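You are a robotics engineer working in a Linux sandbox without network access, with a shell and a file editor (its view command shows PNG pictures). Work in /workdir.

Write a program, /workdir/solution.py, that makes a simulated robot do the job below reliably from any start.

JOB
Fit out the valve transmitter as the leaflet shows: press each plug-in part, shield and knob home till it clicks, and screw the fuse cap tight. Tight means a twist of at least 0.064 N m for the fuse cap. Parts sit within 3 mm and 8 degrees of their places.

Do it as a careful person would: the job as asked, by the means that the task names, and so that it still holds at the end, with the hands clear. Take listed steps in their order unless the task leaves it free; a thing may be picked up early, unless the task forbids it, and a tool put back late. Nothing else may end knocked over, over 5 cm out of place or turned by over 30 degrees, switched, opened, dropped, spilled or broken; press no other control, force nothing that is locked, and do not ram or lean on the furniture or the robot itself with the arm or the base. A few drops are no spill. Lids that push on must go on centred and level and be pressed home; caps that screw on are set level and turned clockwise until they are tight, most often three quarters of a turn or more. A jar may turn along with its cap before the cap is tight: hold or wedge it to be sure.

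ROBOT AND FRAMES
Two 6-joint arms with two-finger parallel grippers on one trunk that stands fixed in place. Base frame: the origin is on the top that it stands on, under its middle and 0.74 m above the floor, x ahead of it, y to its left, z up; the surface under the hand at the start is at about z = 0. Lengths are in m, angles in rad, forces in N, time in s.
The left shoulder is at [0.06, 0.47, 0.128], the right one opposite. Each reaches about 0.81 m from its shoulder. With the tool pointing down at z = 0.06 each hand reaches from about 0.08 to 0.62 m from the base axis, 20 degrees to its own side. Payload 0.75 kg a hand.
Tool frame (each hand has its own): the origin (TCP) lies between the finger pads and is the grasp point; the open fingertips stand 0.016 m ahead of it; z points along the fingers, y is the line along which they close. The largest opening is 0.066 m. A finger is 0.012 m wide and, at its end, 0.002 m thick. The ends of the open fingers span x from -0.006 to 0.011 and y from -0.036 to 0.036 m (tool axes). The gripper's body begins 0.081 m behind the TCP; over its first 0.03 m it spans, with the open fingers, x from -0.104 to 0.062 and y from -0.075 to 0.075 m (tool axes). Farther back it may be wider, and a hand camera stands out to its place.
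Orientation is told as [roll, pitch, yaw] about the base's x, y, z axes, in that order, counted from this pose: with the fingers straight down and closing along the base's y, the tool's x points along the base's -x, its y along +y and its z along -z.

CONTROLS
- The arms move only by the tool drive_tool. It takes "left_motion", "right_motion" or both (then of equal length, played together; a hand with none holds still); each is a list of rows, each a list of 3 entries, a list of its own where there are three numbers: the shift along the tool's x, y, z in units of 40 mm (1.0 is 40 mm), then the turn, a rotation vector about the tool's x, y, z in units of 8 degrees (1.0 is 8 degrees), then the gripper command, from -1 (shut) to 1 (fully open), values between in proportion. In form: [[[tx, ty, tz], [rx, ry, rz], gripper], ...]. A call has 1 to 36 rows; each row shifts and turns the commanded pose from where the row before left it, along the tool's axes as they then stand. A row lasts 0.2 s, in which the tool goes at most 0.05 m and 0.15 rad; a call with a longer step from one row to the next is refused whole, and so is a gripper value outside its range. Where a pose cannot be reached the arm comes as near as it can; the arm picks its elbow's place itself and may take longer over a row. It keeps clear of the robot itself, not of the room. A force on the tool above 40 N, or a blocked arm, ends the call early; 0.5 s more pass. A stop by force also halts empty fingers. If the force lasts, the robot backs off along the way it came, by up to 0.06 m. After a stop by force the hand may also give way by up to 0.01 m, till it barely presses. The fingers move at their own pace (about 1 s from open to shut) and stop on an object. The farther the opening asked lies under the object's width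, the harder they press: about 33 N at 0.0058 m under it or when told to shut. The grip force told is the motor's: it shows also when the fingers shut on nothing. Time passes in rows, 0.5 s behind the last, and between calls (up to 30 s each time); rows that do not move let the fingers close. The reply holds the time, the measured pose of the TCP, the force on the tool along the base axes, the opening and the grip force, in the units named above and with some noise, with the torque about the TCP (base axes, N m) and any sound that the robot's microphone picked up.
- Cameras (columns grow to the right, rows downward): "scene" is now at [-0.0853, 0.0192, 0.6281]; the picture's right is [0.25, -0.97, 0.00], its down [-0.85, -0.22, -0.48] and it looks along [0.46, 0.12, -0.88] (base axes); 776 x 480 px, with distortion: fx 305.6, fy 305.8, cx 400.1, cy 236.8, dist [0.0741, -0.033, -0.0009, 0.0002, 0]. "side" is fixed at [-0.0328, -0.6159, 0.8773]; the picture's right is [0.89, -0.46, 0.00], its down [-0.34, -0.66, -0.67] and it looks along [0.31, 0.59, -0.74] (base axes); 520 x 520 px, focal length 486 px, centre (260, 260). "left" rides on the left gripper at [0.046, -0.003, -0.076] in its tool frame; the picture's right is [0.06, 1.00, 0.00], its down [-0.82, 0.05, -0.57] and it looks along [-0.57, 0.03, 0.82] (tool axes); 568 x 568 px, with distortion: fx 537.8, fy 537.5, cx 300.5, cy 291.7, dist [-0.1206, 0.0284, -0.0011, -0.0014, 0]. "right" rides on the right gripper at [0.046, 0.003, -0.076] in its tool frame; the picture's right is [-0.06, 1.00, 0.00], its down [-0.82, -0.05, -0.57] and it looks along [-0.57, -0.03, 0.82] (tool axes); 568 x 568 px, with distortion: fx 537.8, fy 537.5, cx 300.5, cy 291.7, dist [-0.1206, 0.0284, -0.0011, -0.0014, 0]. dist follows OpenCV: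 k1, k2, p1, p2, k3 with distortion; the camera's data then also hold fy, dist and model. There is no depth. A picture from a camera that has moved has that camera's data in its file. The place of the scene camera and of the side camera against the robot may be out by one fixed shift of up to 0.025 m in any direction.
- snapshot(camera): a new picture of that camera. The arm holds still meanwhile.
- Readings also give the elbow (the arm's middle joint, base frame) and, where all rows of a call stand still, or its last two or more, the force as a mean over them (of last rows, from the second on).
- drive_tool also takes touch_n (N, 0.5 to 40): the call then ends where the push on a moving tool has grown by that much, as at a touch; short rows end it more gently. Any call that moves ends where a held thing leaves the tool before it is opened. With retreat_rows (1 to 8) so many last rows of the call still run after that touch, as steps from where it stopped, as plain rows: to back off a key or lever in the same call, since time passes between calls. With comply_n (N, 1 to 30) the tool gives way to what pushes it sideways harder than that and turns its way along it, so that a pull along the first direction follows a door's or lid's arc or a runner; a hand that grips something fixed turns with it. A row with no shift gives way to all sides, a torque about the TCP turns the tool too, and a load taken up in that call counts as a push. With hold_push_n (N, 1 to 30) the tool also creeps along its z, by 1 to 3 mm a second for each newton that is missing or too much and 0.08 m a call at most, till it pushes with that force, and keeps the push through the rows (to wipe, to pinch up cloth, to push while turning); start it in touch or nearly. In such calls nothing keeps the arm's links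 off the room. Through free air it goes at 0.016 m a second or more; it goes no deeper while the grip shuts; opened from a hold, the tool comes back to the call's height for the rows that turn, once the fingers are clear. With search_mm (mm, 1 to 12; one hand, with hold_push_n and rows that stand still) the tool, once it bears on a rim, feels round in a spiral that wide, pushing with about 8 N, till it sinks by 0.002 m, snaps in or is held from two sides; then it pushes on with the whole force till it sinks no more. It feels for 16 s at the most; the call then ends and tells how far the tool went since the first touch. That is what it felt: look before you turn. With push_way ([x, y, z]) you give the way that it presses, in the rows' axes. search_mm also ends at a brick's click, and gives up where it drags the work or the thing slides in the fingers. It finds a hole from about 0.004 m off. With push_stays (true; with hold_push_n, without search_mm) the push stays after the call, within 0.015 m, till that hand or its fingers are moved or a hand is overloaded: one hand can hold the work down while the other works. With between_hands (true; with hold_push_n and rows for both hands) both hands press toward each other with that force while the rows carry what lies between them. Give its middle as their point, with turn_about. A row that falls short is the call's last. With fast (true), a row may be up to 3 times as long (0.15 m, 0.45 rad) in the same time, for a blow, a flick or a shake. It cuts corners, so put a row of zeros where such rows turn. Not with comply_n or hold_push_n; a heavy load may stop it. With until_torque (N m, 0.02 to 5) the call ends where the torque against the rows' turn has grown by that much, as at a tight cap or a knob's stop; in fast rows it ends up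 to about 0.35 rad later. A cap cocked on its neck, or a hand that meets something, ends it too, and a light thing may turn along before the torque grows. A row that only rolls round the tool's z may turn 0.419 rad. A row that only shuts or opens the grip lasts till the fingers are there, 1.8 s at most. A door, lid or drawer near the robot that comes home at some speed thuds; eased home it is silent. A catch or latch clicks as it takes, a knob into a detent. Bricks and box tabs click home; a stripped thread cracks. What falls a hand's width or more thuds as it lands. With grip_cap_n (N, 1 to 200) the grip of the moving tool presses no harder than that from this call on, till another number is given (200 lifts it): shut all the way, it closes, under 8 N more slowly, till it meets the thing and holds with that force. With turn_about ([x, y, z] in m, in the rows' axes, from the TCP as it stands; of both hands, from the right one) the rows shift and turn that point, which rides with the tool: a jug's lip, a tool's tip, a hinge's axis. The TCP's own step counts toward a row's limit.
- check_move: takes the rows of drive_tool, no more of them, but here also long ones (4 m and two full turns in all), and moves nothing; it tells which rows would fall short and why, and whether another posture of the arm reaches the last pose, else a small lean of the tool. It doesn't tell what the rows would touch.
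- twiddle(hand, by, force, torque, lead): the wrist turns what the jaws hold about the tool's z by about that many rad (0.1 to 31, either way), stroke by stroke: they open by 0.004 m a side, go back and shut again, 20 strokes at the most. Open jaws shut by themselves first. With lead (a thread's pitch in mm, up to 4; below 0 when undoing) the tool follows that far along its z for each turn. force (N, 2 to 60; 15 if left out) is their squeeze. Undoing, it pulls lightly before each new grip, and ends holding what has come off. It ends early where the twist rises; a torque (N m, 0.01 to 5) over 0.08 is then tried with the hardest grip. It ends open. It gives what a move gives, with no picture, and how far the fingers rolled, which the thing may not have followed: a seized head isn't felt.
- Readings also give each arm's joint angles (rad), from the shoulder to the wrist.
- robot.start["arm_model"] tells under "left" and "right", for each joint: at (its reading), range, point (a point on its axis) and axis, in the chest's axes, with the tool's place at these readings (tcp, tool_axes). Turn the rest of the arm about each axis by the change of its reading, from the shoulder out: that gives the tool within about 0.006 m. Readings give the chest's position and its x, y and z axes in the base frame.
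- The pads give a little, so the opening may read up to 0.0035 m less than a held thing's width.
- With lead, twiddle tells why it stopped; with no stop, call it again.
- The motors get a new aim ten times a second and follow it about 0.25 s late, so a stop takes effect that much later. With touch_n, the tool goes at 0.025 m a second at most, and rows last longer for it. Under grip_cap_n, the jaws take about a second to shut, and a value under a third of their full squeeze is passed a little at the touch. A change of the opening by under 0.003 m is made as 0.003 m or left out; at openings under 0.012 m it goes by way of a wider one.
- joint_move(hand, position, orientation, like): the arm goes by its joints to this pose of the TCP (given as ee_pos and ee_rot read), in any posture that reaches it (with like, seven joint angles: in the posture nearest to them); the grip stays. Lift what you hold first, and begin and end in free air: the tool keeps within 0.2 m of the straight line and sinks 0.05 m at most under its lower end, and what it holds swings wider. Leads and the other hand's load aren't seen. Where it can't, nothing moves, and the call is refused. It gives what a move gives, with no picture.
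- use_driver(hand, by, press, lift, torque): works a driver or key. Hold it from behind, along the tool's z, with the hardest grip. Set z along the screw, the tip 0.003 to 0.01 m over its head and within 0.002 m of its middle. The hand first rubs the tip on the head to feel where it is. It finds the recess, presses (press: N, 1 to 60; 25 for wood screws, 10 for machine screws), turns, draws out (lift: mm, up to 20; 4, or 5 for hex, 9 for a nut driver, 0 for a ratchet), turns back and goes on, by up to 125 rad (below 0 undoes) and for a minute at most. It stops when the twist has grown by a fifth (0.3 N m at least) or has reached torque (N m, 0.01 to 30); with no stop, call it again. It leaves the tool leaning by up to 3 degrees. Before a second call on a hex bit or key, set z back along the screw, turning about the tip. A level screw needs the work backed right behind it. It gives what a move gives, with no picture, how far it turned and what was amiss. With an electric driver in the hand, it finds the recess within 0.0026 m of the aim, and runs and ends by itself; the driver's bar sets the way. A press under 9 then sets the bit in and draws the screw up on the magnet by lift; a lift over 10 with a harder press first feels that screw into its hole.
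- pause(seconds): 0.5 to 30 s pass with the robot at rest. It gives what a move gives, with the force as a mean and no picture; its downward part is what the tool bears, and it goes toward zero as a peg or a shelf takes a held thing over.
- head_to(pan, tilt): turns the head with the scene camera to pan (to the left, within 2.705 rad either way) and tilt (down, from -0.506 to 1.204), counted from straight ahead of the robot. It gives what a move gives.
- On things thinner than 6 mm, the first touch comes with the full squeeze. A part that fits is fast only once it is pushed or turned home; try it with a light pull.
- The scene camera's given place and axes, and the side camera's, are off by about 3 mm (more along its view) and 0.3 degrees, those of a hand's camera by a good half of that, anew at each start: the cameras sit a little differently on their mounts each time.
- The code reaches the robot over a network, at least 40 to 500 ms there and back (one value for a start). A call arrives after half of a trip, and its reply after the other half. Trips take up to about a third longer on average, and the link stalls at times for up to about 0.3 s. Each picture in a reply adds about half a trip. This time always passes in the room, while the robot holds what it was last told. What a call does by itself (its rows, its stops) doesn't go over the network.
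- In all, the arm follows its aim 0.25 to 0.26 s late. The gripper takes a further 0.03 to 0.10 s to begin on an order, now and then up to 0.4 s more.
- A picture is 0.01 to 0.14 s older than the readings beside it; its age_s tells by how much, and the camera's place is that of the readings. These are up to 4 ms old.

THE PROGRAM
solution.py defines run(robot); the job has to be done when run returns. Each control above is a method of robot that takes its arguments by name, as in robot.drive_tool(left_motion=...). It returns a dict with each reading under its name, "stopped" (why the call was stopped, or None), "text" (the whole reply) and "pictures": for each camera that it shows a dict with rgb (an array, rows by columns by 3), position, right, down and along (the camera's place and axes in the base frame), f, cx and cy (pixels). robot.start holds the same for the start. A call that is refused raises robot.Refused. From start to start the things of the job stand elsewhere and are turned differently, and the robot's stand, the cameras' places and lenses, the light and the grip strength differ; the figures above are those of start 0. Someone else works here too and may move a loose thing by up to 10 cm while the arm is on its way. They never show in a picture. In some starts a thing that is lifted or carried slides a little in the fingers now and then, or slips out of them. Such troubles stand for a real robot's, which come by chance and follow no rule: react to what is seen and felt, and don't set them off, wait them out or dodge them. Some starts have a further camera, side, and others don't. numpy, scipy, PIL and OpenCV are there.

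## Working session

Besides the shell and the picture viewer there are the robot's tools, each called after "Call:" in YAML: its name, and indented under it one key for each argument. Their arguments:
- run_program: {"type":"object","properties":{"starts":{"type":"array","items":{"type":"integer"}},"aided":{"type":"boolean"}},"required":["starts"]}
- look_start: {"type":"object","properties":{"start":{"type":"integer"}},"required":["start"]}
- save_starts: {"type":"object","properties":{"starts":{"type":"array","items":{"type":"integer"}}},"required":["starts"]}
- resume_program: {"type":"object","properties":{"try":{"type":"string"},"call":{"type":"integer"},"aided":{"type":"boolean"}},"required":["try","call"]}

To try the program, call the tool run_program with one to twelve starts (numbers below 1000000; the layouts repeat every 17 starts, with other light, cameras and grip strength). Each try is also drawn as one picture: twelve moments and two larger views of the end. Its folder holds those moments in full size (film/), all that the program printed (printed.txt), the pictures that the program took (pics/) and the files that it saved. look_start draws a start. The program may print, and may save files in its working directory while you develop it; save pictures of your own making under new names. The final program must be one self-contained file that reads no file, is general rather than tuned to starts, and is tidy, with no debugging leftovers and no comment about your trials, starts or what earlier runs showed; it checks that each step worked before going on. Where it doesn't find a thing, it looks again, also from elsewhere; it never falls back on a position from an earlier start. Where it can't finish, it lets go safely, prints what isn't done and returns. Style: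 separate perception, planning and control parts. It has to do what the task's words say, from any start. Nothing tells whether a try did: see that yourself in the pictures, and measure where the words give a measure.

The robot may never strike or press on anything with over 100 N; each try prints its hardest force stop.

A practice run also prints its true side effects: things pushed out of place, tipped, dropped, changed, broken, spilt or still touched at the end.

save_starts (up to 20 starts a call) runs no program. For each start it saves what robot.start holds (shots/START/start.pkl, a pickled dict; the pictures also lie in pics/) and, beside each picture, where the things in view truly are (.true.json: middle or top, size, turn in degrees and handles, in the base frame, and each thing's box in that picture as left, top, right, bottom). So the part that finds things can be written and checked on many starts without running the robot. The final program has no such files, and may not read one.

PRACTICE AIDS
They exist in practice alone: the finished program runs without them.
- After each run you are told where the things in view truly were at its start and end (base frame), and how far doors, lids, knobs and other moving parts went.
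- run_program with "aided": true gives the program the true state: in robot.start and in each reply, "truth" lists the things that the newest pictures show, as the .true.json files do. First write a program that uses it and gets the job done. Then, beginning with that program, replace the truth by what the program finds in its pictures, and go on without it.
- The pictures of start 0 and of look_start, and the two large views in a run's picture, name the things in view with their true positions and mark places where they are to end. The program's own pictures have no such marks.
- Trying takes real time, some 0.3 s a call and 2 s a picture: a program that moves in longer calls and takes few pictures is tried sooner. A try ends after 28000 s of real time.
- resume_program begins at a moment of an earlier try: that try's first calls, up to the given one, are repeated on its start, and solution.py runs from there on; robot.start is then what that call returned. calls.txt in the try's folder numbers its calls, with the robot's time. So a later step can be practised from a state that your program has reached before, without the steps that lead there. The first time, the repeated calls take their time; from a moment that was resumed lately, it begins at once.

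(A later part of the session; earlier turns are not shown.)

```bash
cd /workdir && cat src/p_routes.py src/r_arm.py
```

```text
# ======================================================================
# Planning: which part to move, with which hand, and where to
# ======================================================================

PARKED = {"left": np.array([0.0, -0.35, 1.55, 0, 1.7, 0]), "right": np.array([-0.3, -0.35, 1.55, 0, 1.7, 0])}
MOVE_COST = 7.0
AWKWARD = 9.0
STANDS_ALONE = ("shield", "cooler", "fuse cap", "knob")


@dataclass
class Move:
    """One part taken up by one arm and put down again; cost is that of its whole way to its seat."""
    part: Part
    side: str
    grasp: np.ndarray
    width: float
    start: Stance
    place: Place
    end: Stance
    cost: float


class Planner:
    def __init__(self, bench):
        self.bench = bench
        self.setbacks = []      # (side, tool pose) pairs at which something went wrong

    def spaces(self, without=(), filled=()):
        """Each arm's free space, leaving out some parts, and as it will be once some seats are filled."""
        calibration = self.bench.calibration
        solids = self.bench.solids(without)
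        solids += [solid for seat in filled for solid in part_solids(KINDS[seat.kind], seat.pose(self.bench.chassis))]
        return [FreeSpace(calibration.kinematics[side], calibration.offsets[side], 0.0, solids, PARKED[OTHER_SIDE[side]])
                for side in SIDES]

    def accesses(self, spaces, kind, place):
        return [Access(space, kind, place, grasps_of(kind.name), self.setbacks) for space in spaces]

    def seat_place(self, seat):
        lowest = seat.depth + 0.002 if KINDS[seat.kind].pins or seat.kind == "fuse" else 0.002
        return Place(seat.pose(self.bench.chassis), "fitted", seat.lift, lowest, seat=seat)

    @staticmethod
    def present_place(part):
        return Place(part.pose, part.posture, 0.016 * (part.posture == "racked"), slant=0.55)

    def free_spots(self, part, count=9):
        """Well spread spots on the table with room all round."""
        bench = self.bench
        points = bench.open_table(0.02)
        solids = bench.solids([part]) + POLE_SOLIDS + base_solids("left") + base_solids("right")
        room = np.min([solid.distance(points) for solid in solids], axis=0) - (part.kind.height / 2 + part.kind.pins) * MM
        reach = np.min([np.linalg.norm((points - SHOULDER[side])[:, :2], axis=1) for side in SIDES], axis=0)
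        merit = np.minimum(room, 0.05) - 0.1 * np.abs(reach - 0.33)
        merit[(room < 0.015) | (points[:, X] < 0.1) | (np.abs(points[:, Y]) > 0.53)] = -1
        spots = []
        while len(spots) < count and merit.max() > -1:
            spots.append(points[merit.argmax()] * (1, 1, 0))
            merit[np.linalg.norm((points - spots[-1])[:, :2], axis=1) < 0.11] = -1
        return spots

    def resting_places(self, part):
        """Where a part can be put down to be taken up in another way."""
        kind, bench, places = part.kind, self.bench, []
        for spot in self.free_spots(part):
            places += [Place(shift(*spot) @ spin(Z, turn) @ resting_pose(kind, "lying"), "lying", cost=0.5)
                       for turn in np.arange(12) * 30 * DEG]
            if kind.name in STANDS_ALONE:
                places.append(Place(shift(*spot), "standing", cost=0.5))
        others = [other for other in bench.parts if other is not part]
        for x, y, rim in RACK_HOLES.get(kind.name, ()):
            pose = bench.chassis @ shift(x * MM, y * MM, (RACK_FLOOR + kind.pins) * MM)
            if all(other.solids()[0].distance(pose[:3, 3]) > max(kind.half) * MM + 0.008 for other in others):
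                depth = (rim - RACK_FLOOR) * MM
                turns = [0] if kind.is_round else np.arange(0, 360 / len(like_turns(kind)), 15) * DEG
                places += [Place(pose @ spin(Z, turn), "racked", depth, depth + (2 - kind.pins) * MM, 1.5) for turn in turns]
        return places

    def route(self, part, seat, places=(), filled=None):
        """The first move on the best way to a seat, if need be by way of the places; None if there is no way.

        With `filled`, the seats that will be taken by then, the part only goes to one of the places for now.
        """
        kind, grasps, spaces = part.kind, grasps_of(part.kind.name), self.spaces([part])
        goal = self.seat_place(seat)
        source = self.accesses(spaces, kind, self.present_place(part))
        stops = [self.accesses(spaces if filled is None else self.spaces([part], filled), kind, goal)]
        stops += [self.accesses(spaces, kind, place) for place in places]
        places = [goal, *places]
        for own, final in zip(source, stops[0]):
            own.check(np.isfinite(final.costs) if len(places) == 1 else None)
            final.check(np.isfinite(own.costs) if len(places) == 1 else None)
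        taking = np.array([access.costs for access in source]) + grasps.costs + MOVE_COST
        while True:
            at = np.array([[access.costs for access in stop] for stop in stops])
            extra = np.array([place.cost for place in places])
            onward = np.r_[0, np.full(len(places) - 1, np.inf)]
            putting = at + np.where(np.arange(len(places))[:, None, None] == 0, grasps.press_costs, 0)
            for _ in range(3):
                holding = (putting + onward[:, None, None]).min(0)
                onward[1:] = ((at + grasps.costs + holding).min((1, 2)) + MOVE_COST + extra)[1:]
            ending = putting + onward[:, None, None]
            first = taking + ending[(filled is not None):].min(0, initial=np.inf)
            if not np.isfinite(first.min()):
                return None
            arm, grasp = np.unravel_index(first.argmin(), first.shape)
            legs = [((filled is not None) + ending[(filled is not None):, arm, grasp].argmin(), arm, grasp)]
            used = [stops[legs[0][0]][arm]]
            while legs[-1][0] != 0 and len(legs) < 5:
                stop = legs[-1][0]
                next_arm, next_grasp = np.unravel_index((at[stop] + grasps.costs + ending.min(0)).argmin(), first.shape)
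                legs.append((ending[:, next_arm, next_grasp].argmin(), next_arm, next_grasp))
                used += [stops[stop][next_arm], stops[legs[-1][0]][next_arm]]
            unchecked = [access for access in used if not access.checked]
            if not unchecked:
                return Move(part, SIDES[arm], grasps.poses[grasp], grasps.widths[grasp], source[arm].stance(grasp),
                            places[legs[0][0]], used[0].stance(grasp), first.min())
            for access in set(unchecked):
                access.check()

    def redirect(self, move, grasp, places):
        """The move as it has to be if the part is really held in this grasp, to the best of the places; or None."""
        grasps = Grasps(grasp[None], np.array([move.width]), np.zeros(1), np.zeros(1))
        space = self.spaces([move.part])[SIDES.index(move.side)]
        options = [(Access(space, move.part.kind, place, grasps, self.setbacks), place) for place in places]
        for access, _ in options:
            access.check()
        access, place = min(options, key=lambda option: option[0].costs[0] + option[1].cost)
        return replace(move, grasp=grasp, place=place, end=access.stance(0)) if np.isfinite(access.costs[0]) else None

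    def pick_cost(self, part, without=(), filled=()):
        """How awkward it is at best to take a part up."""
        accesses = self.accesses(self.spaces([part, *without], filled), part.kind, self.present_place(part))
        for access in accesses:
            access.check()
        return min((access.costs + access.grasps.costs).min() for access in accesses)

    def put_aside(self, part, open_seats):
        """A move that takes a part to somewhere from where it can be fitted when its turn comes."""
        turn = next(index for index, seat in enumerate(open_seats) if seat.kind == part.kind.name)
        return self.route(part, open_seats[turn], self.resting_places(part), open_seats[:turn])

    def make_room(self, part, open_seats):
        """A move that takes away a neighbour which keeps the hand from a part."""
        others = [other for other in self.bench.loose_parts() if other is not part]
        others.sort(key=lambda other: other.solids()[0].distance(part.middle))
        for count in range(1, 4):
            if self.pick_cost(part, others[:count]) < 2 * AWKWARD:
                return next(filter(None, (self.put_aside(other, open_seats) for other in others[:count][::-1])), None)
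        return None

    def rescue(self, move, open_seats):
        """A move that takes a part away before the given move would shut it in."""
        for part in self.bench.loose_parts():
            if part is not move.part and np.linalg.norm((part.middle - move.end.pose[:3, 3])[:2]) < 0.2:
                later = self.pick_cost(part, [move.part], open_seats[:1])
                if later > AWKWARD and self.pick_cost(part) < later - 3:
                    rescue = self.put_aside(part, open_seats)
                    if rescue:
                        return rescue
        return None

    def next_move(self, open_seats):
        """The next move towards filling the first of the open seats; None if there is none."""
        seat = open_seats[0]
        parts = [part for part in self.bench.loose_parts() if part.kind.name == seat.kind]
        moves = [self.route(part, seat) for part in parts]
        if min((move.cost for move in moves if move), default=np.inf) > 2 * MOVE_COST + AWKWARD:
            moves = [self.route(part, seat, self.resting_places(part)) for part in parts]
        move = min(filter(None, moves), key=lambda candidate: candidate.cost, default=None)
        if move is None:
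            return next(filter(None, (self.make_room(part, open_seats) for part in parts)), None)
        return move.place.seat and self.rescue(move, open_seats) or move


# ======================================================================
# Control: one arm
# ======================================================================

ROW_SHIFT, ROW_TURN = 0.04, 8 * DEG
MAX_ROWS = 36
# For each joint: torque to the radian, its lag at rest and through friction, and how far these vary between arms.
STIFFNESS = np.array([170.0, 265.0, 250.0, 68.0, 120.0, 18.0])
LAGS = np.array([(0, -3.1, 4.9, 0, 0, 0), (2.6, 8.4, 6.2, 1.8, 3.0, 3.2)]) * 1e-3
LAG_SPREAD = np.array([(1, 1.3, 2.2, 1.5, 1.5, 0.7), (0.6, 1.3, 1.2, 0.9, 0.8, 0.5)]) * 1e-3
STICKING_PER_NM = np.array([0, 1.58, 0.36, 2.0, 0, 0]) * 1e-3
SAG_SHARE = 0.73


class Arm:
    """Moves one arm by its joints, making up for their sag and friction."""

    def __init__(self, robot, side):
        self.robot, self.side = robot, side
        self.nominal = self.kinematics = NOMINAL[side]
        self.offsets = np.zeros(6)
        self.lags, self.lag_doubt = LAGS.copy(), np.diag(LAG_SPREAD.ravel() ** 2)
        self.sounds = []
        self.note(robot.start)
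        self.aim = self.read_pose
        self.grip = 1.0

    def note(self, reply):
        """Takes in the readings of a reply."""
        self.reply = reply
        turn = Rotation.from_euler("xyz", reply[self.side + "_ee_rot"]).as_matrix()
        self.read_pose = make_pose(turn, reply[self.side + "_ee_pos"]) @ FINGERS_DOWN
        self.read_q = self.nominal.joints(self.read_pose)
        self.opening = reply[self.side + "_opening"]
        if reply.get("heard"):
            self.sounds.append(str(reply["heard"]))
            trace("   HEARD", reply["heard"])

    @property
    def q(self):
        return self.read_q + self.offsets

    @property
    def tool(self):
        return self.kinematics.tool(self.q)

    def joint_aim(self, q, heading=0.0, exerted=0.0):
        """The aims under which the arm is at q, with the joints going the ways of heading and exerting torques."""
        weight = self.nominal.gravity_torque(q)
        sticking = self.lags[1] + STICKING_PER_NM * np.abs(weight - exerted)
        return q - self.offsets + self.lags[0] + (exerted - SAG_SHARE * weight) / STIFFNESS + heading * sticking

    def learn_lags(self, aim, heading):
        """Refines the lags from where a slow, free move has left the joints."""
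        effect = np.c_[np.eye(6), np.diag(heading)]
        wobble = 0.004 * np.linalg.inv(self.kinematics.jacobian(self.q, self.tool[:3, 3]))[:, 3:]
        noise = wobble @ wobble.T + np.diag(0.0018 ** 2 + (2 * LAGS[1] * (heading == 0)) ** 2)
        surprise = aim - self.joint_aim(self.q, heading)
        weight = np.linalg.inv(effect @ self.lag_doubt @ effect.T + noise)
        if surprise @ weight @ surprise < 60:
            gain = self.lag_doubt @ effect.T @ weight
            self.lags += (gain @ surprise).reshape(2, 6)
            self.lag_doubt += 0.02 * np.diag(LAG_SPREAD.ravel() ** 2) - gain @ effect @ self.lag_doubt

    def relax(self):
        """Makes the present posture the commanded one."""
        q = self.joint_aim(self.q)
        aim = self.nominal.tool(q)
        angles = Rotation.from_matrix((aim @ FINGERS_DOWN)[:3, :3]).as_euler("xyz")
        try:
            self.note(self.robot.joint_move(hand=self.side, position=aim[:3, 3].tolist(), orientation=angles.tolist(),
                                            like=np.insert(q * JOINT_SIGN[self.side], 2, 0).tolist()))
            self.aim = aim
        except self.robot.Refused as refusal:
            trace("   relax refused", refusal)
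            self.aim = self.read_pose

    def send(self, aims, **options):
        """Plays joint aims, a row each. Returns why the robot stopped early, or None."""
        poses = self.nominal.tool(np.array(aims))
        for first in range(0, len(poses), MAX_ROWS):
            rows = []
            for pose in poses[first:first + MAX_ROWS]:
                step = to_vector(inverse(self.aim) @ pose)
                rows.append([(step[:3] / ROW_SHIFT).tolist(), (step[3:] / ROW_TURN).tolist(), self.grip])
                self.aim = pose
            self.note(self.robot.drive_tool(**{self.side + "_motion": rows}, **options))
            reason = self.reply["stopped"] or ("out of reach" if "out of reach" in self.reply["text"] else None)
            if reason:
                trace("   STOPPED", reason)
                self.relax()
                return reason
        return None

    def paced(self, path, pace):
        """The postures of a path at which the rows end, easing in and out."""
        poses = self.nominal.tool(path)
        steps = inverse(poses[:-1]) @ poses[1:]
        turns = Rotation.from_matrix(steps[:, :3, :3]).magnitude()
        effort = np.max([np.linalg.norm(steps[:, :3, 3], axis=1) / ROW_SHIFT, turns / ROW_TURN * 1.1,
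                         np.abs(np.diff(path, axis=0)).max(1) / 0.17], axis=0)
        done = np.r_[0, np.cumsum(effort + 1e-9)] / pace
        rows = int(np.ceil(done[-1])) + 2
        ease = np.minimum(np.minimum(np.arange(rows) + 1, rows - np.arange(rows)) / 2, 1)
        marks = np.cumsum(ease) / ease.sum() * done[-1]
        return np.array([np.interp(marks, done, column) for column in path.T]).T

    def follow(self, path, pace=0.85, learn=False):
        """Goes along closely spaced postures and comes to rest at the last."""
        postures = self.paced(np.array(path), pace)
        moves = np.diff(np.r_[[self.q], postures], axis=0)
        heading, aims = np.zeros(6), []
        for q, move in zip(postures, moves):
            heading = np.where(np.abs(move) > 1e-4, np.sign(move), heading)
            aims.append(self.joint_aim(q, heading))
        stopped = self.send(aims + [aims[-1], self.joint_aim(postures[-1])])
        if learn and not stopped:
            self.learn_lags(aims[-1], heading)
        return stopped

    def go_straight(self, tool, pace=0.4, learn=False):
        path = straight_line(self.kinematics, self.tool, tool)
        if np.isnan(path).any():
            return "out of reach"
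        return self.follow(path, pace, learn)

    def miss(self, tool, point):
        """How far a point on the tool, given in its frame, is from where it would be at that tool pose; and the turn."""
        error = to_vector(shift(*-point) @ inverse(tool) @ self.tool @ shift(*point))
        return np.r_[tool[:3, :3] @ error[:3], tool[:3, :3] @ error[3:]]

    def settle(self, tool, point=np.zeros(3), tolerance=0.001, tries=5):
        """Nudges the joints until a point on the tool is in place; says whether it got there."""
        goal = self.kinematics.joints(tool)
        for attempt in range(tries + 1):
            miss = self.miss(tool, point)
            trace("   settle", miss * 1e3, (self.q - goal) * 1e3)
            if np.linalg.norm(miss * (1, 1, 0.3, 0.03, 0.03, 0.015)) < tolerance * (1 + 0.1 * attempt):
                return True
            if attempt == tries or np.isnan(goal).any():
                return False
            error = goal - self.q
            heading = np.where(np.abs(error) > np.maximum(0.0011, 0.25 * LAGS[1]), np.sign(error), 0)
            rest, aim = self.joint_aim(goal), self.joint_aim(goal, heading)
            if not self.send([aim, aim, aim, rest]):
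                self.learn_lags(aim, heading)
        return False

    def set_grip(self, opening, **options):
        """Opens or closes the fingers; an opening of 0 grips."""
        self.grip = float(np.clip(2 * opening / FULL_OPENING - 1, -1, 1))
        self.note(self.robot.drive_tool(**{self.side + "_motion": [[[0.0] * 3, [0.0] * 3, self.grip]]}, **options))

    def open_to(self, opening):
        if abs(self.opening - opening) > 0.0015 or self.grip == -1:
            self.set_grip(opening)

    def blend_to(self, aim, rows):
        start = self.nominal.joints(self.aim)
        rows = max(rows, int(np.abs(aim - start).sum() / 0.12) + 1)
        return self.send(list(np.linspace(start, aim, rows + 1)[1:]) + [aim])

    def push(self, tool, point, force, rolling=False):
        """Bears down with a force at a point of the base frame, going towards a tool pose."""
        q = self.kinematics.joints(tool)
        if np.isnan(q).any():
            return "out of reach"
        jacobian = self.kinematics.jacobian(q, point)
        heading = np.clip(np.linalg.solve(jacobian, np.r_[-UP, 0, 0, -rolling]) / 0.3, -1, 1)
        return self.blend_to(self.joint_aim(q, heading, -force * jacobian[Z]), 2)

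    def ease_off(self):
        self.blend_to(self.joint_aim(self.q), 3)
```

```bash
cd /workdir && cat src/t_crew.py src/w_job.py dev/job.py dev/build.py
```

```text
# ======================================================================
# Control: moving about and looking
# ======================================================================

TRAVEL_HEIGHT = 0.026


class Trouble(Exception):
    """A step did not work out."""


class Crew:
    """Both arms, with their cameras, at the bench."""

    def __init__(self, robot):
        self.robot = robot
        self.bench = Bench()
        self.arms = {side: Arm(robot, side) for side in SIDES}
        self.last_pictures = {}

    def space(self, side, without=(), height=None, other_q=None):
        """An arm's free space; unless told otherwise it keeps above whatever may lie on the table unseen."""
        arm, other = self.arms[side], self.arms[OTHER_SIDE[side]]
        if height is None:
            height = TRAVEL_HEIGHT if self.bench.surveyed else UNKNOWN_HEIGHT
        return FreeSpace(arm.kinematics, arm.offsets, height, self.bench.solids(without), other.q if other_q is None else other_q)

    def travel(self, side, goal, load=NO_LOAD, without=()):
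        arm = self.arms[side]
        opening = arm.opening
        for _ in range(3):
            space = self.space(side, without)
            start = np.clip(arm.q, space.low + 0.002, space.high - 0.002)
            corners = PathFinder(space, start, goal, arm.opening, load).find()
            if corners is None:
                raise Trouble("no free way for the %s arm" % side)
            stopped = arm.follow(np.concatenate([joint_line(a, b) for a, b in zip(corners, corners[1:])]))
            trace("travel", side, len(corners), stopped, (arm.q - goal) * 1e3)
            if len(load) and arm.opening < opening - 0.004:
                raise Trouble("the %s hand has lost its load" % side)
            if not stopped and np.abs(arm.q - goal).max() < 0.04:
                return
            arm.relax()
        raise Trouble("the %s arm does not get through" % side)

    def park(self, side):
        if joint_distance(self.arms[side].q, PARKED[side]) > 0.15:
            self.travel(side, PARKED[side])

    def snap(self, side):
        arm = self.arms[side]
        picture = Picture(self.robot.snapshot(camera=side)["pictures"][side], side, arm.read_q, arm.opening)
        self.bench.calibration.place(picture)
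        self.bench.note_table_colour(picture)
        self.last_pictures[side] = picture
        return picture

    def tour(self, side, postures):
        """Takes a picture in each of the postures that the arm gets to."""
        pictures = []
        for q in nearest_first(self.arms[side].q, postures):
            try:
                self.park(OTHER_SIDE[side])
                self.travel(side, q)
                self.arms[side].open_to(FULL_OPENING)
                pictures.append(self.snap(side))
            except Trouble:
                continue
        return pictures

    def head_picture(self, pan, tilt):
        self.robot.head_to(pan=pan, tilt=tilt)
        return Picture(self.robot.snapshot(camera="scene")["pictures"]["scene"])

    def find_fixtures(self):
        """Finds the chassis and the leaflet with the head's camera."""
        mounts = {side: inverse(arm.read_pose) @ camera_pose(self.robot.start["pictures"][side])
                  for side, arm in self.arms.items()}
        for side, arm in self.arms.items():
            arm.relax()
            self.park(side)
        for pan, tilt in ((0.04, 0.85), (0.25, 0.95), (-0.2, 0.75), (0.0, 1.05)):
            picture = self.head_picture(pan, tilt)
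            chassis = find_chassis(picture)
            if chassis is None:
                continue
            anchor_head_picture(picture, chassis)
            leaflet = find_leaflet(picture, chassis)
            if leaflet is not None:
                self.bench.calibration, self.bench.leaflet = Calibration(mounts, chassis), leaflet
                return
        raise Trouble("the transmitter and its leaflet are not to be seen")

    def calibrate(self):
        """Looks at the chassis from many sides to learn where the hands really are; gives the pictures."""
        bench, pictures, lacking = self.bench, [], SIDES
        leaflet_from_chassis = inverse(bench.chassis) @ bench.leaflet
        for _ in range(3):
            for side in lacking:
                taken = [PARKED[side]] + [picture.read_q for picture in pictures if picture.side == side]
                self.park(OTHER_SIDE[side])
                views = calibration_views(self.space(side), bench.calibration.mounts[side], bench.chassis, 9, taken)
                pictures += self.tour(side, views)
            agreeing = bench.calibration.learn(pictures)
            trace("calibration", agreeing, to_vector(bench.chassis) * 1e3, bench.calibration.numbers[3:] * 1e3)
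            lacking = [side for side in SIDES if agreeing[side] < 7]
            if not lacking:
                bench.leaflet = bench.chassis @ leaflet_from_chassis
                for side, arm in self.arms.items():
                    arm.offsets, arm.kinematics = bench.calibration.offsets[side], bench.calibration.kinematics[side]
                return pictures
        raise Trouble("the hand cameras do not agree on where the transmitter is")

    def scan(self, points, times, earlier=()):
        """Takes pictures from above until each of the points has been seen so many times."""
        bench, views, sights = self.bench, [], []
        wanted = np.full(len(points), times)
        for picture in earlier:
            wanted -= in_sight(picture, picture.pose[None], points, bench.screens())[0]
        targets = np.unique(np.round(points[:, :2] / 0.08), axis=0) * 0.08
        cameras = np.concatenate([camera_ring((x, y, 0), (0.33,), (0, 20), 4, 6) for x, y in targets])
        for side in SIDES:
            space = self.space(side, (), UNKNOWN_HEIGHT, PARKED[OTHER_SIDE[side]])
            own = cameras[cameras[:, Y, 3] * np.sign(SHOULDER[side][Y]) > -0.05]
            poses, postures = reachable_views(space, bench.calibration.mounts[side], own)
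            views += [(pose, (side, q)) for pose, q in zip(poses, postures)]
            lens = self.last_pictures[side]
            lens.opening = FULL_OPENING
            lens.block_fingers(bench.calibration.mounts[side])
            sights.append(in_sight(lens, poses, points, bench.screens()))
        chosen = covering_views(views, np.concatenate(sights), wanted, 8)
        order = sorted(SIDES, key=lambda side: -joint_distance(self.arms[side].q, PARKED[side]))
        return [picture for side in order for picture in self.tour(side, [q for s, q in chosen if s == side])]

    def look_closely(self, point, direction, screens):
        """A close picture of a point from about a direction, in a list; empty if none can be had."""
        spaces = [self.space(side, (), UNKNOWN_HEIGHT, PARKED[OTHER_SIDE[side]]) for side in SIDES]
        postures = {side: arm.q for side, arm in self.arms.items()}
        view = close_view(spaces, self.bench.calibration.mounts, point, direction, screens, postures)
        return self.tour(view[0], [view[1]]) if view else []

    def examine(self, part):
        """Looks at both ends of a lying part to tell its foot from its top."""
        screens, pictures = self.bench.screens_round(part), []
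        for height, way in ((-0.002, -1), ((part.kind.height + 2) * MM, 1)):
            end = (part.pose @ (0, 0, height, 1))[:3]
            direction = unit(way * part.pose[:3, Z] + (0.8 if part.kind.name == "shield" else 2) * UP)
            pictures += self.look_closely(end, direction, screens)
        if pictures:
            seen = right_way_round(part, pictures, screens)
            trace("PIC", "examine", pictures, [(part.kind.outline, seen.pose), (part.kind.marks, seen.pose)])
            if seen.score < LEAST_SCORE:
                self.bench.lose(part, part.middle)
                return
            part.pose = seen.pose
        part.sure = True

    def search(self, around=None, earlier=()):
        """Looks for the parts that are lacking near a point; without one, takes stock of the whole table afresh."""
        bench = self.bench
        points = bench.open_table(0.02)
        if around is None:
            bench.parts = [part for part in bench.parts if part.posture in ("fitted", "racked")]
            bench.surveyed = False
        else:
            points = points[np.linalg.norm((points - around)[:, :2], axis=1) < 0.17]
        pictures = list(earlier) + self.scan(points, 2, earlier)
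        view = TopView(pictures, points.min(0)[:2] - 0.02, points.max(0)[:2] + 0.02, bench.screens(), bench.is_open)
        for any_posture in (False, True) if earlier else (True,):
            bench.parts += find_parts(view, pictures, bench.screens(), bench.lacking(), bench.parts, any_posture)
        bench.surveyed = True
        trace("search", around, len(pictures), dict(bench.lacking()), [(p.kind.name, p.posture, round(p.score, 2)) for p in bench.loose_parts()])


# ======================================================================
# The job
# ======================================================================

MOST_MOVES = 14
MOST_SEARCHES = 3


class Job:
    def __init__(self, robot):
        self.crew = Crew(robot)
        self.bench = self.crew.bench
        self.planner = Planner(self.bench)
        self.open_seats = leaflet_steps()

    def survey(self):
        self.crew.find_fixtures()
        self.crew.search(earlier=self.crew.calibrate())

    def find(self, name):
        """Makes sure that the parts gone missing are found again, and that one of a kind is at hand."""
        bench = self.bench
        while bench.last_seen:
            self.crew.search(bench.last_seen.pop())
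        for _ in range(MOST_SEARCHES):
            if any(part.kind.name == name for part in bench.loose_parts()):
                return
            self.crew.search()
        raise Trouble("no %s is to be found" % name)

    def fill(self, seat):
        """Brings a part to the seat, moving it or others about as it takes."""
        for _ in range(MOST_MOVES):
            self.find(seat.kind)
            doubtful = [part for part in self.bench.loose_parts() if part.kind.name == seat.kind and not part.sure]
            for part in doubtful:
                self.crew.examine(part)
            if self.bench.last_seen:
                continue
            move = self.planner.next_move(self.open_seats)
            if move is None:
                trace("NO MOVE")
                self.planner.setbacks.clear()
                self.crew.search()
                continue
            trace("MOVE", move)
            try:
                Handling(self.crew, self.planner, move).carry_out()
            except Trouble as trouble:
                trace("TROUBLE", trouble)
                continue
            if move.part.posture == "fitted":
                return move.part
        raise Trouble("the %s could not be fitted" % seat.kind)

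    def fit_all(self):
        while self.open_seats:
            trace("STEP", self)
            part = self.fill(self.open_seats[0])
            if part.kind.name == "fuse cap":
                tighten_cap(self.crew, part)
            self.open_seats.pop(0)

    def stand_down(self):
        for side in SIDES:
            try:
                self.crew.park(side)
            except Trouble as trouble:
                print(trouble)


def run(robot):
    job = Job(robot)
    try:
        job.survey()
        job.fit_all()
    except (Trouble, robot.Refused) as trouble:
        print("Stopped: %s." % trouble)
        print("Not done: " + ", ".join(seat.kind for seat in job.open_seats))
    job.stand_down()
import sys,pickle,os,traceback;sys.path.insert(0,'/workdir/dev')
_N=[0,0,None];_T=[None];_run=run;_t0=_time.process_time()
class _Rec:
    def __init__(s,robot):s.r=robot;s.Refused=robot.Refused;s.start=robot.start
    def __getattr__(s,n):
        f=getattr(s.r,n)
        def g(**kw):
            _N[0]+=1;r=f(**kw);_N[2]=r.get('time',_N[2]);_T[0]=r.get('truth',_T[0]);return r
        return g
_trace=trace
def _pack(p):return dict(jpg=cv2.imencode('.png',p.rgb)[1] if False else None,n=p.n,pose=p.pose,side=p.side,read_q=p.read_q,opening=p.opening,table=p.table,lens=p.lens,dist=p.distortion)
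_init=Picture.__init__
def _pinit(s,*a,**k):_init(s,*a,**k);s.n=_N[0]
Picture.__init__=_pinit
def trace(*a):
    if a[0]=='PIC':
        for p in a[2]:
            im=(255*(p.rgb/255)**0.7).astype('u1');im[p.blocked]=im[p.blocked]//2+np.array([0,0,60],'u1')
            for (o,W),col in zip(a[3],((0,255,0),(255,0,255),(255,255,0))):
                if o is not None:
                    for u in edge_samples(p,o,W)[1]:cv2.circle(im,tuple(np.round(u*16).astype(int)),14,col,-1,cv2.LINE_AA,4)
            cv2.imwrite('o%04d_%s.jpg'%(p.n,a[1]),im[...,::-1])
            pickle.dump((_pack(p),a[1],[W for _,W in a[3]],_N[1],_T[0]),open('pics.pkl','ab'))
    elif a[0]=='MOVE':
        m=a[1];g=m.grasp;_N[1]=m.part.kind.name
        _trace('MOVE #%d t=%s'%(_N[0],_N[2]),m.part.kind.name,m.part.posture,m.part.middle*1e3,m.side,'tau',int(round(np.degrees(np.arctan2(g[2,0],-g[2,2])))),g[:3,3]*1e3,'->',m.place.posture,m.end.pose[:3,3]*1e3,'cost',m.cost,m.start.opening*1e3,m.end.opening*1e3,'cpu %.0f'%(_time.process_time()-_t0))
    elif a[0]=='STEP':
        j=a[1];b=j.bench;c=b.calibration;n=19-len(j.open_seats);_N[1]=j.open_seats[0].kind;_trace('STEP',n,j.open_seats[0].kind,'#%d'%_N[0])
        pickle.dump(dict(call=_N[0],n=n,mounts=c.given_mounts,first=c.first_chassis,numbers=c.numbers,leaflet=b.leaflet,table=b.table_colours,parts=[(p.kind.name,p.pose,p.posture,p.score,p.sure) for p in b.parts],arms={s:(r.lags,r.lag_doubt,r.aim,r.grip) for s,r in j.crew.arms.items()}),open('state%d.pkl'%n,'wb'))
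    else:_trace(*a)
def restore(j,robot,path):
    d=pickle.load(open('/workdir/runs/'+path,'rb'));b=j.bench;_N[0]=d['call']
    b.calibration=Calibration(d['mounts'],d['first']);b.calibration.adopt(d['numbers']);b.leaflet=d['leaflet'];b.table_colours=d['table'];b.surveyed=True
    b.parts=[Part(KINDS[p[0]],*p[1:]) for p in d['parts']];j.open_seats=leaflet_steps()[d['n']:]
    for s,r in j.crew.arms.items():
        r.lags,r.lag_doubt,r.aim,r.grip=d['arms'][s];r.offsets=b.calibration.offsets[s];r.kinematics=b.calibration.kinematics[s];j.crew.snap(s)
def run(robot):
    robot=_Rec(robot);R=open('/workdir/dev/resume.txt').read().split() if os.path.exists('/workdir/dev/resume.txt') else []
    if R:
        Job.survey=lambda j:restore(j,robot,R[0])
        if len(R)>1:
            sv=Job.survey
            def survey(j):sv(j);j.open_seats=[leaflet_steps()[int(i)] for i in R[1:]]
            Job.survey=survey
    try:_run(robot)
    except Exception:_trace(traceback.format_exc());print('CRASH',traceback.format_exc()[-300:])
    _trace('END #%d'%_N[0],_N[2],'cpu %.0f'%(_time.process_time()-_t0))

_NAMES={'coil':'tank coil','cooler':'anode cooler','fuse':'cartridge fuse','relay':'antenna relay','shield':'valve shield'}
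def _truth(kind,pose):
    T=_T[0]
    if not T:return None
    T=T['things'] if isinstance(T,dict) else T
    c=(pose@(0,0,(kind.height-kind.pins)/2*MM,1))[:3];n=_NAMES.get(kind.name,kind.name)
    L=[t for t in T if n in t['name'] and np.linalg.norm(t['centre']-c)<0.04]
    if not L:return None
    t=min(L,key=lambda t:np.linalg.norm(t['centre']-c));return np.array(t['centre'])-c,t.get('tilt'),t['yaw']
_ng=Handling.note_grip
def _note(s):
    _ng(s);t=_truth(s.kind,s.arm.tool@s.held);s.off=t[0] if t else None;s.held0=s.held
    _trace('   TRUE ref',t and (t[0]*1e3,t[1:]),np.degrees(np.arccos((s.arm.tool@s.held)[2,2])))
Handling.note_grip=_note
def _measure(s):
    if not s.is_holding():raise Trouble("the %s has slipped out of the fingers"%s.kind.name)
    tool,picture=s.arm.tool,s.crew.snap(s.side);plane=tool@shift(z=0.007)@spin(X,np.pi/2);guess=tool@s.held
    t=_truth(s.kind,guess)
    if t and s.off is not None:
        d=tool[:3,:3].T@(t[0]-s.off);_trace('   TRUE #%d'%_N[0],d*1e3,t[1:],np.degrees(np.arccos(guess[2,2])),'down',-tool[2,:3])
        if np.hypot(d[0],d[2])>0.0025:guess=tool@shift(d[0],0,d[2])@s.held;_trace('   SLID')
    pose=fit_views([picture],s.kind.outline,guess,pose_prior(s.kind,guess,plane,IN_HAND),(2,1.4,1),(),HAND_SLACK)[1][0]
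    ev=np.r_[edge_evidence(picture,s.kind.outline,pose),np.zeros(15)].mean()
    _trace("   in hand",ev,to_vector(inverse(tool@s.held)@pose)*1e3,s.arm.opening*1e3);trace("PIC","held",[picture],[(s.kind.outline,pose)])
    s.held=inverse(tool)@(pose if ev>0.3 else guess);return picture
Handling.measure_held=_measure
import glob,sys,ast
TRACE='''

import time as _time
_OUT=[]
def trace(*a):
    if not _OUT:_OUT.append(open("out.txt","a"))
    with np.printoptions(precision=1,suppress=True,linewidth=250):print(*[round(float(x),3) if isinstance(x,(float,np.floating)) else x for x in a],file=_OUT[0],flush=True)
'''
def source():
    return ''.join(open(f).read() for f in sorted(glob.glob('/workdir/src/[a-z]_*.py')))
def strip(s):
    lines=s.split('\n');drop=set()
    for n in ast.walk(ast.parse(s)):
        if isinstance(n,ast.Expr) and isinstance(n.value,ast.Call) and getattr(n.value.func,'id','')=='trace':drop|=set(range(n.lineno-1,n.end_lineno))
    return '\n'.join(l for i,l in enumerate(lines) if i not in drop)
if __name__=='__main__':
    s=source()
    open('/workdir/dev/lib.py','w').write(s+'\n\nVERBOSE=[]\ndef trace(*a):\n    if VERBOSE:\n        with np.printoptions(precision=1,suppress=True,linewidth=250):print(*[round(float(x),3) if isinstance(x,(float,np.floating)) else x for x in a])\n')
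    if len(sys.argv)>1:
        open('/workdir/solution.py','w').write(strip(s) if sys.argv[1]=='final' else s+TRACE+'\n\n'+open(sys.argv[1]).read())
```

```bash
cd /workdir && cat src/u_handle.py
```

```text
# ======================================================================
# Control: taking a part up and putting it down
# ======================================================================

ON_TABLE = (0.003, 0.003, 0.0008, 0.008, 0.008, 0.04)
IN_RACK = (0.002, 0.002, 0.0008, 0.1, 0.1, 0.06)
IN_HAND = (0.0012, 0.0012, 0.0005, 0.01, 0.01, 0.02)
HAND_SLACK = np.array([0.0001] * 3 + [0.0005] * 3)
LEAST_EVIDENCE = 0.3
FULL_GRIP = 200
FORCE_STEP, RIM_FORCE, HOME_FORCE = 3, 12, 30
# Where to try next, in mm from the middle of a socket, when a part lands on its rim.
SECOND_TRIES = [(0, 0), (0, 0), (1.3, 0), (-1.3, 0), (0, 1.3), (0, -1.3), (1.6, 1.6), (-1.6, -1.6), (1.6, -1.6), (-1.6, 1.6)]


def is_near(pose, other, distance, angle):
    change = to_vector(inverse(pose) @ other)
    return np.linalg.norm(change[:3]) < distance and np.linalg.norm(change[3:]) < angle


def squeezed(kind, held):
    """A part's pose in the tool frame once the pads have squared it up and brought it to the middle."""
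    centre = (held @ (0, 0, inverse(held)[Z, 3], 1))[:3]
    if kind.is_round:
        held = aligned(held, Z, unit(held[:3, Z] * (1, 0, 1)), centre)
    else:
        across = np.abs(held[Y, :3]).argmax()
        held = aligned(held, across, np.array([0, np.sign(held[Y, across]), 0]), centre)
    return shift(y=-centre[Y]) @ held


class Handling:
    """Carries out one move."""

    def __init__(self, crew, planner, move):
        self.crew, self.bench, self.planner, self.move = crew, crew.bench, planner, move
        self.side, self.arm, self.part, self.kind = move.side, crew.arms[move.side], move.part, move.part.kind
        self.held = None        # the part's pose in the tool frame

    def carry_out(self):
        try:
            tool = self.find_grasp()
            if tool is not None:
                self.take(tool)
                self.deliver()
        except Trouble:
            self.back_out()
            raise

    def fail(self, tool, reason):
        self.planner.setbacks.append((self.side, tool))
        raise Trouble(reason % self.kind.name)

    def go(self, tool, load=NO_LOAD, without=()):
        goal = self.arm.kinematics.joints(tool)
        if np.isnan(goal).any():
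            raise Trouble("the %s arm does not reach" % self.side)
        self.crew.travel(self.side, goal, load, without)

    def rise(self, height, pace=0.3):
        self.arm.go_straight(shift(z=height) @ self.arm.tool, pace)

    # ---- taking up

    def find_grasp(self):
        """Looks at the part from just before the grasp; gives the tool pose for it, or None if the part has moved."""
        move, part, expected = self.move, self.part, self.move.start.pose
        self.crew.park(OTHER_SIDE[self.side])
        view, opening = view_before_grasp(self.crew.space(self.side, (), 0.0), self.bench.calibration.mounts[self.side],
                                          expected @ move.grasp, move.start.rise, part.middle, move.start.opening)
        try:
            self.arm.open_to(min(self.arm.opening, opening))
            self.crew.travel(self.side, view)
        except Trouble:
            self.fail(expected @ move.grasp, "there is no way to the %s")
        self.arm.open_to(opening)
        picture, screens = self.crew.snap(self.side), self.bench.screens_round(part)
        spread = IN_RACK if part.posture == "racked" else ON_TABLE
        pose, evidence = track(picture, self.kind, expected, shift(*part.middle), screens, spread)
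        score = likeness(self.kind, [picture], [pose], screens)
        trace("   before grasp", evidence, score, to_vector(inverse(expected) @ pose) * 1e3)
        trace("PIC", "pre", [picture], [(self.kind.outline, pose)])
        if len(edge_samples(picture, self.kind.outline, expected, screens)[0]) < 20:
            return expected @ move.grasp
        if evidence < LEAST_EVIDENCE or score < 0.12:
            self.bench.lose(part, part.middle)
            return None
        part.pose = pose
        return pose @ move.grasp if is_near(expected @ move.grasp, pose @ move.grasp, 0.004, 0.09) else None

    def take(self, tool):
        arm, start = self.arm, self.move.start
        arm.open_to(start.opening)
        above = shift(z=start.rise) @ tool
        if not is_near(arm.tool, above, 0.008, 0.15):
            self.go(above)
        for height, pace in ((max(start.rise - 0.009, 0.014), 0.3), (0.014, 0.2), (0.005, 0.15), (0.0, 0.1)):
            stopped = arm.go_straight(shift(z=height) @ tool, pace, height > 0.02)
            if height > 0.02:
                arm.settle(shift(z=height) @ tool, tolerance=0.0012, tries=3)
            if stopped or arm.miss(shift(z=height) @ tool, np.zeros(3))[Z] > 0.0035:
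                self.rise(start.rise - height)
                self.fail(tool, "the fingers do not get down to the %s")
        arm.settle(tool, tolerance=0.0013, tries=2)
        arm.set_grip(0, grip_cap_n=FULL_GRIP)
        trace("   shut", arm.opening * 1e3, self.move.width * 1e3, arm.miss(tool, np.zeros(3)) * 1e3)
        if not self.move.width - 0.0045 < arm.opening < self.move.width + 0.002:
            arm.set_grip(start.opening)
            self.rise(start.rise)
            self.fail(tool, "the fingers have missed the %s")
        self.held = squeezed(self.kind, inverse(arm.tool) @ self.part.pose)
        self.note_grip()
        arm.go_straight(above, 0.25)
        self.measure_held()

    def note_grip(self):
        picture = self.crew.snap(self.side)
        trace("PIC", "ref", [picture], [(self.kind.outline, self.arm.tool @ self.held)])

    def is_holding(self):
        return self.held is not None and self.arm.opening > self.move.width - 0.0055

    def measure_held(self):
        """Sees how the part sits in the fingers; gives the picture."""
        if not self.is_holding():
            raise Trouble("the %s has slipped out of the fingers" % self.kind.name)
        tool, picture = self.arm.tool, self.crew.snap(self.side)
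        plane = tool @ shift(z=0.007) @ spin(X, np.pi / 2)
        pose, evidence = track(picture, self.kind, tool @ self.held, plane, (), IN_HAND, HAND_SLACK)
        trace("   in hand", evidence, to_vector(inverse(tool @ self.held) @ pose) * 1e3, self.arm.opening * 1e3)
        trace("PIC", "held", [picture], [(self.kind.outline, pose)])
        if evidence > LEAST_EVIDENCE:
            self.held = inverse(tool) @ pose
        return picture

    # ---- putting down

    def tool_over(self, pose, height):
        return shift(z=height) @ pose @ inverse(self.held)

    def height_over(self, pose):
        return (self.arm.tool @ self.held)[Z, 3] - pose[Z, 3]

    def adapt(self):
        """Changes the plan if the part sits too far from how it was to be held; says whether it had to."""
        grasp = inverse(self.held)
        if is_near(self.move.grasp, grasp, 0.003, 0.07):
            return False
        trace("   ADAPT", to_vector(inverse(self.move.grasp) @ grasp) * 1e3)
        self.move = self.planner.redirect(self.move, grasp, [self.move.place]) or self.way_to_table()
        return True

    def way_to_table(self):
        places = [place for place in self.planner.resting_places(self.part) if place.posture != "racked"]
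        for drop in (0, 0.004, 0.01, 0.02):
            raised = [replace(place, pose=shift(z=drop) @ place.pose, slant=0.3) for place in places]
            move = self.planner.redirect(self.move, inverse(self.held), raised) if places else None
            if move:
                return move
        raise Trouble("there is nowhere to put the %s" % self.kind.name)

    def bring_over(self):
        """Carries the part to above its place; gives the picture taken there."""
        self.adapt()
        for _ in range(4):
            end = self.move.end
            try:
                self.go(self.tool_over(end.pose, self.move.place.lift + 0.016 if self.move.place.lift else LEAST_RISE),
                        part_balls(self.kind, self.held), [self.part])
            except Trouble:
                self.fail(self.tool_over(end.pose, 0), "the %s does not get to its place")
            picture = self.measure_held()
            if not self.adapt():
                return picture
        raise Trouble("the %s keeps sliding in the fingers" % self.kind.name)

    def deliver(self):
        for attempt, (x, y) in enumerate(SECOND_TRIES):
            picture = self.bring_over()
            place, target = self.move.place, self.move.end.pose
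            if not place.lift:
                return self.set_down(target)
            aim = shift(x * MM, y * MM) @ self.chassis_error(picture) @ target
            if self.lower_in(aim, place, RIM_FORCE + 2 * FORCE_STEP * (attempt > 0)):
                return self.let_go(target, place.posture)
            self.rise(place.lift + 0.016 - self.height_over(target), 0.2)
        self.part.sure = False
        self.fail(self.tool_over(self.move.end.pose, 0), "the %s does not go in")

    def chassis_error(self, picture):
        """By how much the chassis shows away from where it is thought to be, round the place."""
        screens = [(part.kind.outline, part.pose) for part in self.bench.parts if part.posture == "fitted"]
        screens.append((self.kind.outline, self.arm.tool @ self.held))
        fit = fit_outline(picture, CHASSIS_OUTLINE, self.bench.chassis, [0.0007] * 3 + [0.002] * 3, (3, 2, 1.5, 1), screens)
        target = self.move.end.pose
        error = (fit.pose @ inverse(self.bench.chassis) @ target - target)[:2, 3]
        trace("   chassis", error * 1e3, fit.agreement, fit.count)
        sound = self.move.place.seat and fit.count > 100 and fit.agreement > 0.6 and np.linalg.norm(error) < 0.002
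        return shift(*error) if sound else np.eye(4)

    def set_down(self, target):
        for height, pace in ((0.02, 0.3), (0.008, 0.2), (0.0, 0.1)):
            stopped = self.arm.go_straight(self.tool_over(target, height), pace, height > 0.01)
            if stopped or self.height_over(target) > height + 0.004:
                self.rise(LEAST_RISE - height)
                self.fail(self.tool_over(target, 0), "something is under the %s")
        miss = (self.arm.tool @ self.held - target)[:2, 3]
        resting = shift(*miss, -target[Z, 3] + resting_pose(self.kind, self.move.place.posture)[Z, 3]) @ target
        self.let_go(resting, self.move.place.posture)

    def lower_in(self, target, place, rim_force):
        """Lowers the part into its socket or hole, and presses it home if it is to click; says whether it went in."""
        arm, seat = self.arm, place.seat
        rim = seat.depth if seat else place.lift - self.kind.pins * MM
        clicks = bool(seat and seat.clicks)
        # A cooler is let go as soon as it is on its valve, which a hand leaning on it would lever out of its socket.
        enough = rim - 0.0035 if self.kind.name == "cooler" else 0.0015
        arm.sounds.clear()
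        for height in np.linspace(rim, place.lift, int((place.lift - rim) / 0.011) + 1)[::-1] + 0.003:
            tool = self.tool_over(target, height)
            if arm.go_straight(tool, 0.15, True) or self.height_over(target) > height + 0.004:
                return False
            arm.settle(tool, self.held[:3, 3], tries=5 if height < rim + 0.004 else 1)
        trace("   hover", to_vector(inverse(target) @ arm.tool @ self.held) * 1e3)
        force, height = 0, self.height_over(target)
        while self.is_holding() and "snap" not in "".join(arm.sounds) and (clicks or height > enough):
            near_home = clicks and height < min(rim - 0.003, 0.006)
            if force > (HOME_FORCE if near_home else rim_force * (self.kind.name != "cooler")):
                break
            if force == 0 and height > enough + 0.001 * clicks + 0.0005:
                step = 0.006 if height > rim else 0.009
                arm.go_straight(self.tool_over(target, max(height - step, enough - 0.0015 * (not clicks))), 0.11)
            else:
                arm.push(self.tool_over(target, height - 0.0015), target[:3, 3], force)
            before, height = height, self.height_over(target)
            trace("   sink", force, to_vector(inverse(target) @ arm.tool @ self.held) * 1e3, np.array(arm.reply[self.side + "_force"]))
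            force += FORCE_STEP * (before - height < 0.001)
        arm.ease_off()
        if not self.is_holding():
            raise Trouble("the %s has slipped out of the fingers" % self.kind.name)
        return "snap" in "".join(arm.sounds) if clicks else height < enough + 0.001

    def let_go(self, pose, posture):
        self.arm.set_grip(self.move.end.opening)
        self.held = None
        self.part.pose, self.part.posture = pose, posture
        self.rise(self.move.end.rise)
        trace("PIC", "after", [self.crew.snap(self.side)], [(self.kind.outline, pose)])

    def back_out(self):
        """After trouble: puts down what the hand still holds, or notes where it was lost."""
        if self.held is None:
            return
        for _ in range(3):
            if not self.is_holding():
                break
            try:
                self.move = self.way_to_table()
                self.bring_over()
                return self.set_down(self.move.end.pose)
            except Trouble:
                continue
        self.bench.lose(self.part, self.arm.tool[:3, 3])
        self.arm.set_grip(self.move.width + 0.008)
        self.rise(0.02)


# ======================================================================
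# Control: screwing the fuse cap tight
# ======================================================================

CAP_GRIP = 20
CAP_HOLD = 0.031
CAP_STEP = 0.15
CAP_PUSH = 2
CAP_STROKES = 6
# The twist as it is read, with the wrist's own friction in it, at which the cap is well past tight.
TIGHT_TWIST = 0.17


def cap_stroke(space, cap, opening):
    """The posture with the hand straight above the cap, and the range through which the wrist can roll there."""
    q = space.kinematics.joints(cap.pose @ shift(z=CAP_HOLD) @ FINGERS_DOWN)
    rolls = np.arange(-2.85, 2.86, 0.05)
    postures = np.c_[np.tile(q[:5], (len(rolls), 1)), rolls]
    free = np.r_[False, space.clearance(postures, opening) > 0, False]
    starts, ends = np.flatnonzero(free[1:] & ~free[:-1]), np.flatnonzero(free[:-1] & ~free[1:])
    if not len(starts):
        return q, 0.0, 0.0
    longest = (ends - starts).argmax()
    return q, rolls[starts[longest]], rolls[ends[longest] - 1]


def turn_cap(arm, q, last_roll, axis):
    """Rolls the wrist on from a posture, bearing down lightly; gives the angle turned and whether the cap is tight."""
    first_roll, twists = q[5], [0.0]
    while q[5] + CAP_STEP < last_roll:
        tool = arm.kinematics.tool(q) @ spin(Z, CAP_STEP)
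        tool[Z, 3] = arm.tool[Z, 3] - 0.0003
        q = arm.kinematics.joints(tool)
        if arm.push(tool, axis, CAP_PUSH, rolling=True):
            break
        twists.append(arm.reply[arm.side + "_torque"][Z])
        if twists[-1] > TIGHT_TWIST and twists[-1] + twists[-2] > 1.6 * TIGHT_TWIST:
            trace("   twists", np.array(twists) * 100)
            return q[5] - first_roll, True
    trace("   twists", np.array(twists) * 100)
    return q[5] - first_roll, False


def tighten_cap(crew, cap):
    """Turns the cap clockwise, stroke by stroke, until it is found tight again on a fresh grip."""
    opening = HOLDS["fuse cap"][2][0] * MM + 0.007
    strokes = {side: cap_stroke(crew.space(side, [cap], 0.0, PARKED[OTHER_SIDE[side]]), cap, opening) for side in SIDES}
    side = max(SIDES, key=lambda s: strokes[s][2] - strokes[s][1])
    arm, (q, first_roll, last_roll) = crew.arms[side], strokes[side]
    trace("cap stroke", side, first_roll, last_roll)
    if last_roll - first_roll < 1:
        raise Trouble("there is no room to turn the fuse cap")
    start = arm.kinematics.tool(np.r_[q[:5], first_roll])
    crew.park(OTHER_SIDE[side])
    arm.open_to(opening)
    was_tight = False
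    for _ in range(int(CAP_STROKES * 5.7 / (last_roll - first_roll))):
        crew.travel(side, arm.kinematics.joints(shift(z=0.03) @ start))
        arm.go_straight(start, 0.2, True)
        arm.settle(start, np.array([0, 0, 0.008]), 0.0007)
        arm.set_grip(0, grip_cap_n=CAP_GRIP)
        if abs(arm.opening - opening + 0.0085) > 0.003:
            arm.set_grip(opening, grip_cap_n=FULL_GRIP)
            arm.go_straight(shift(z=0.03) @ arm.tool, 0.3)
            break
        turned, tight = turn_cap(arm, arm.kinematics.joints(start), last_roll, cap.pose[:3, 3])
        arm.ease_off()
        arm.set_grip(opening, grip_cap_n=FULL_GRIP)
        arm.go_straight(shift(z=0.03) @ arm.tool, 0.3)
        if tight and was_tight and turned < 1:
            return
        was_tight = tight
    raise Trouble("the fuse cap does not get tight")
```

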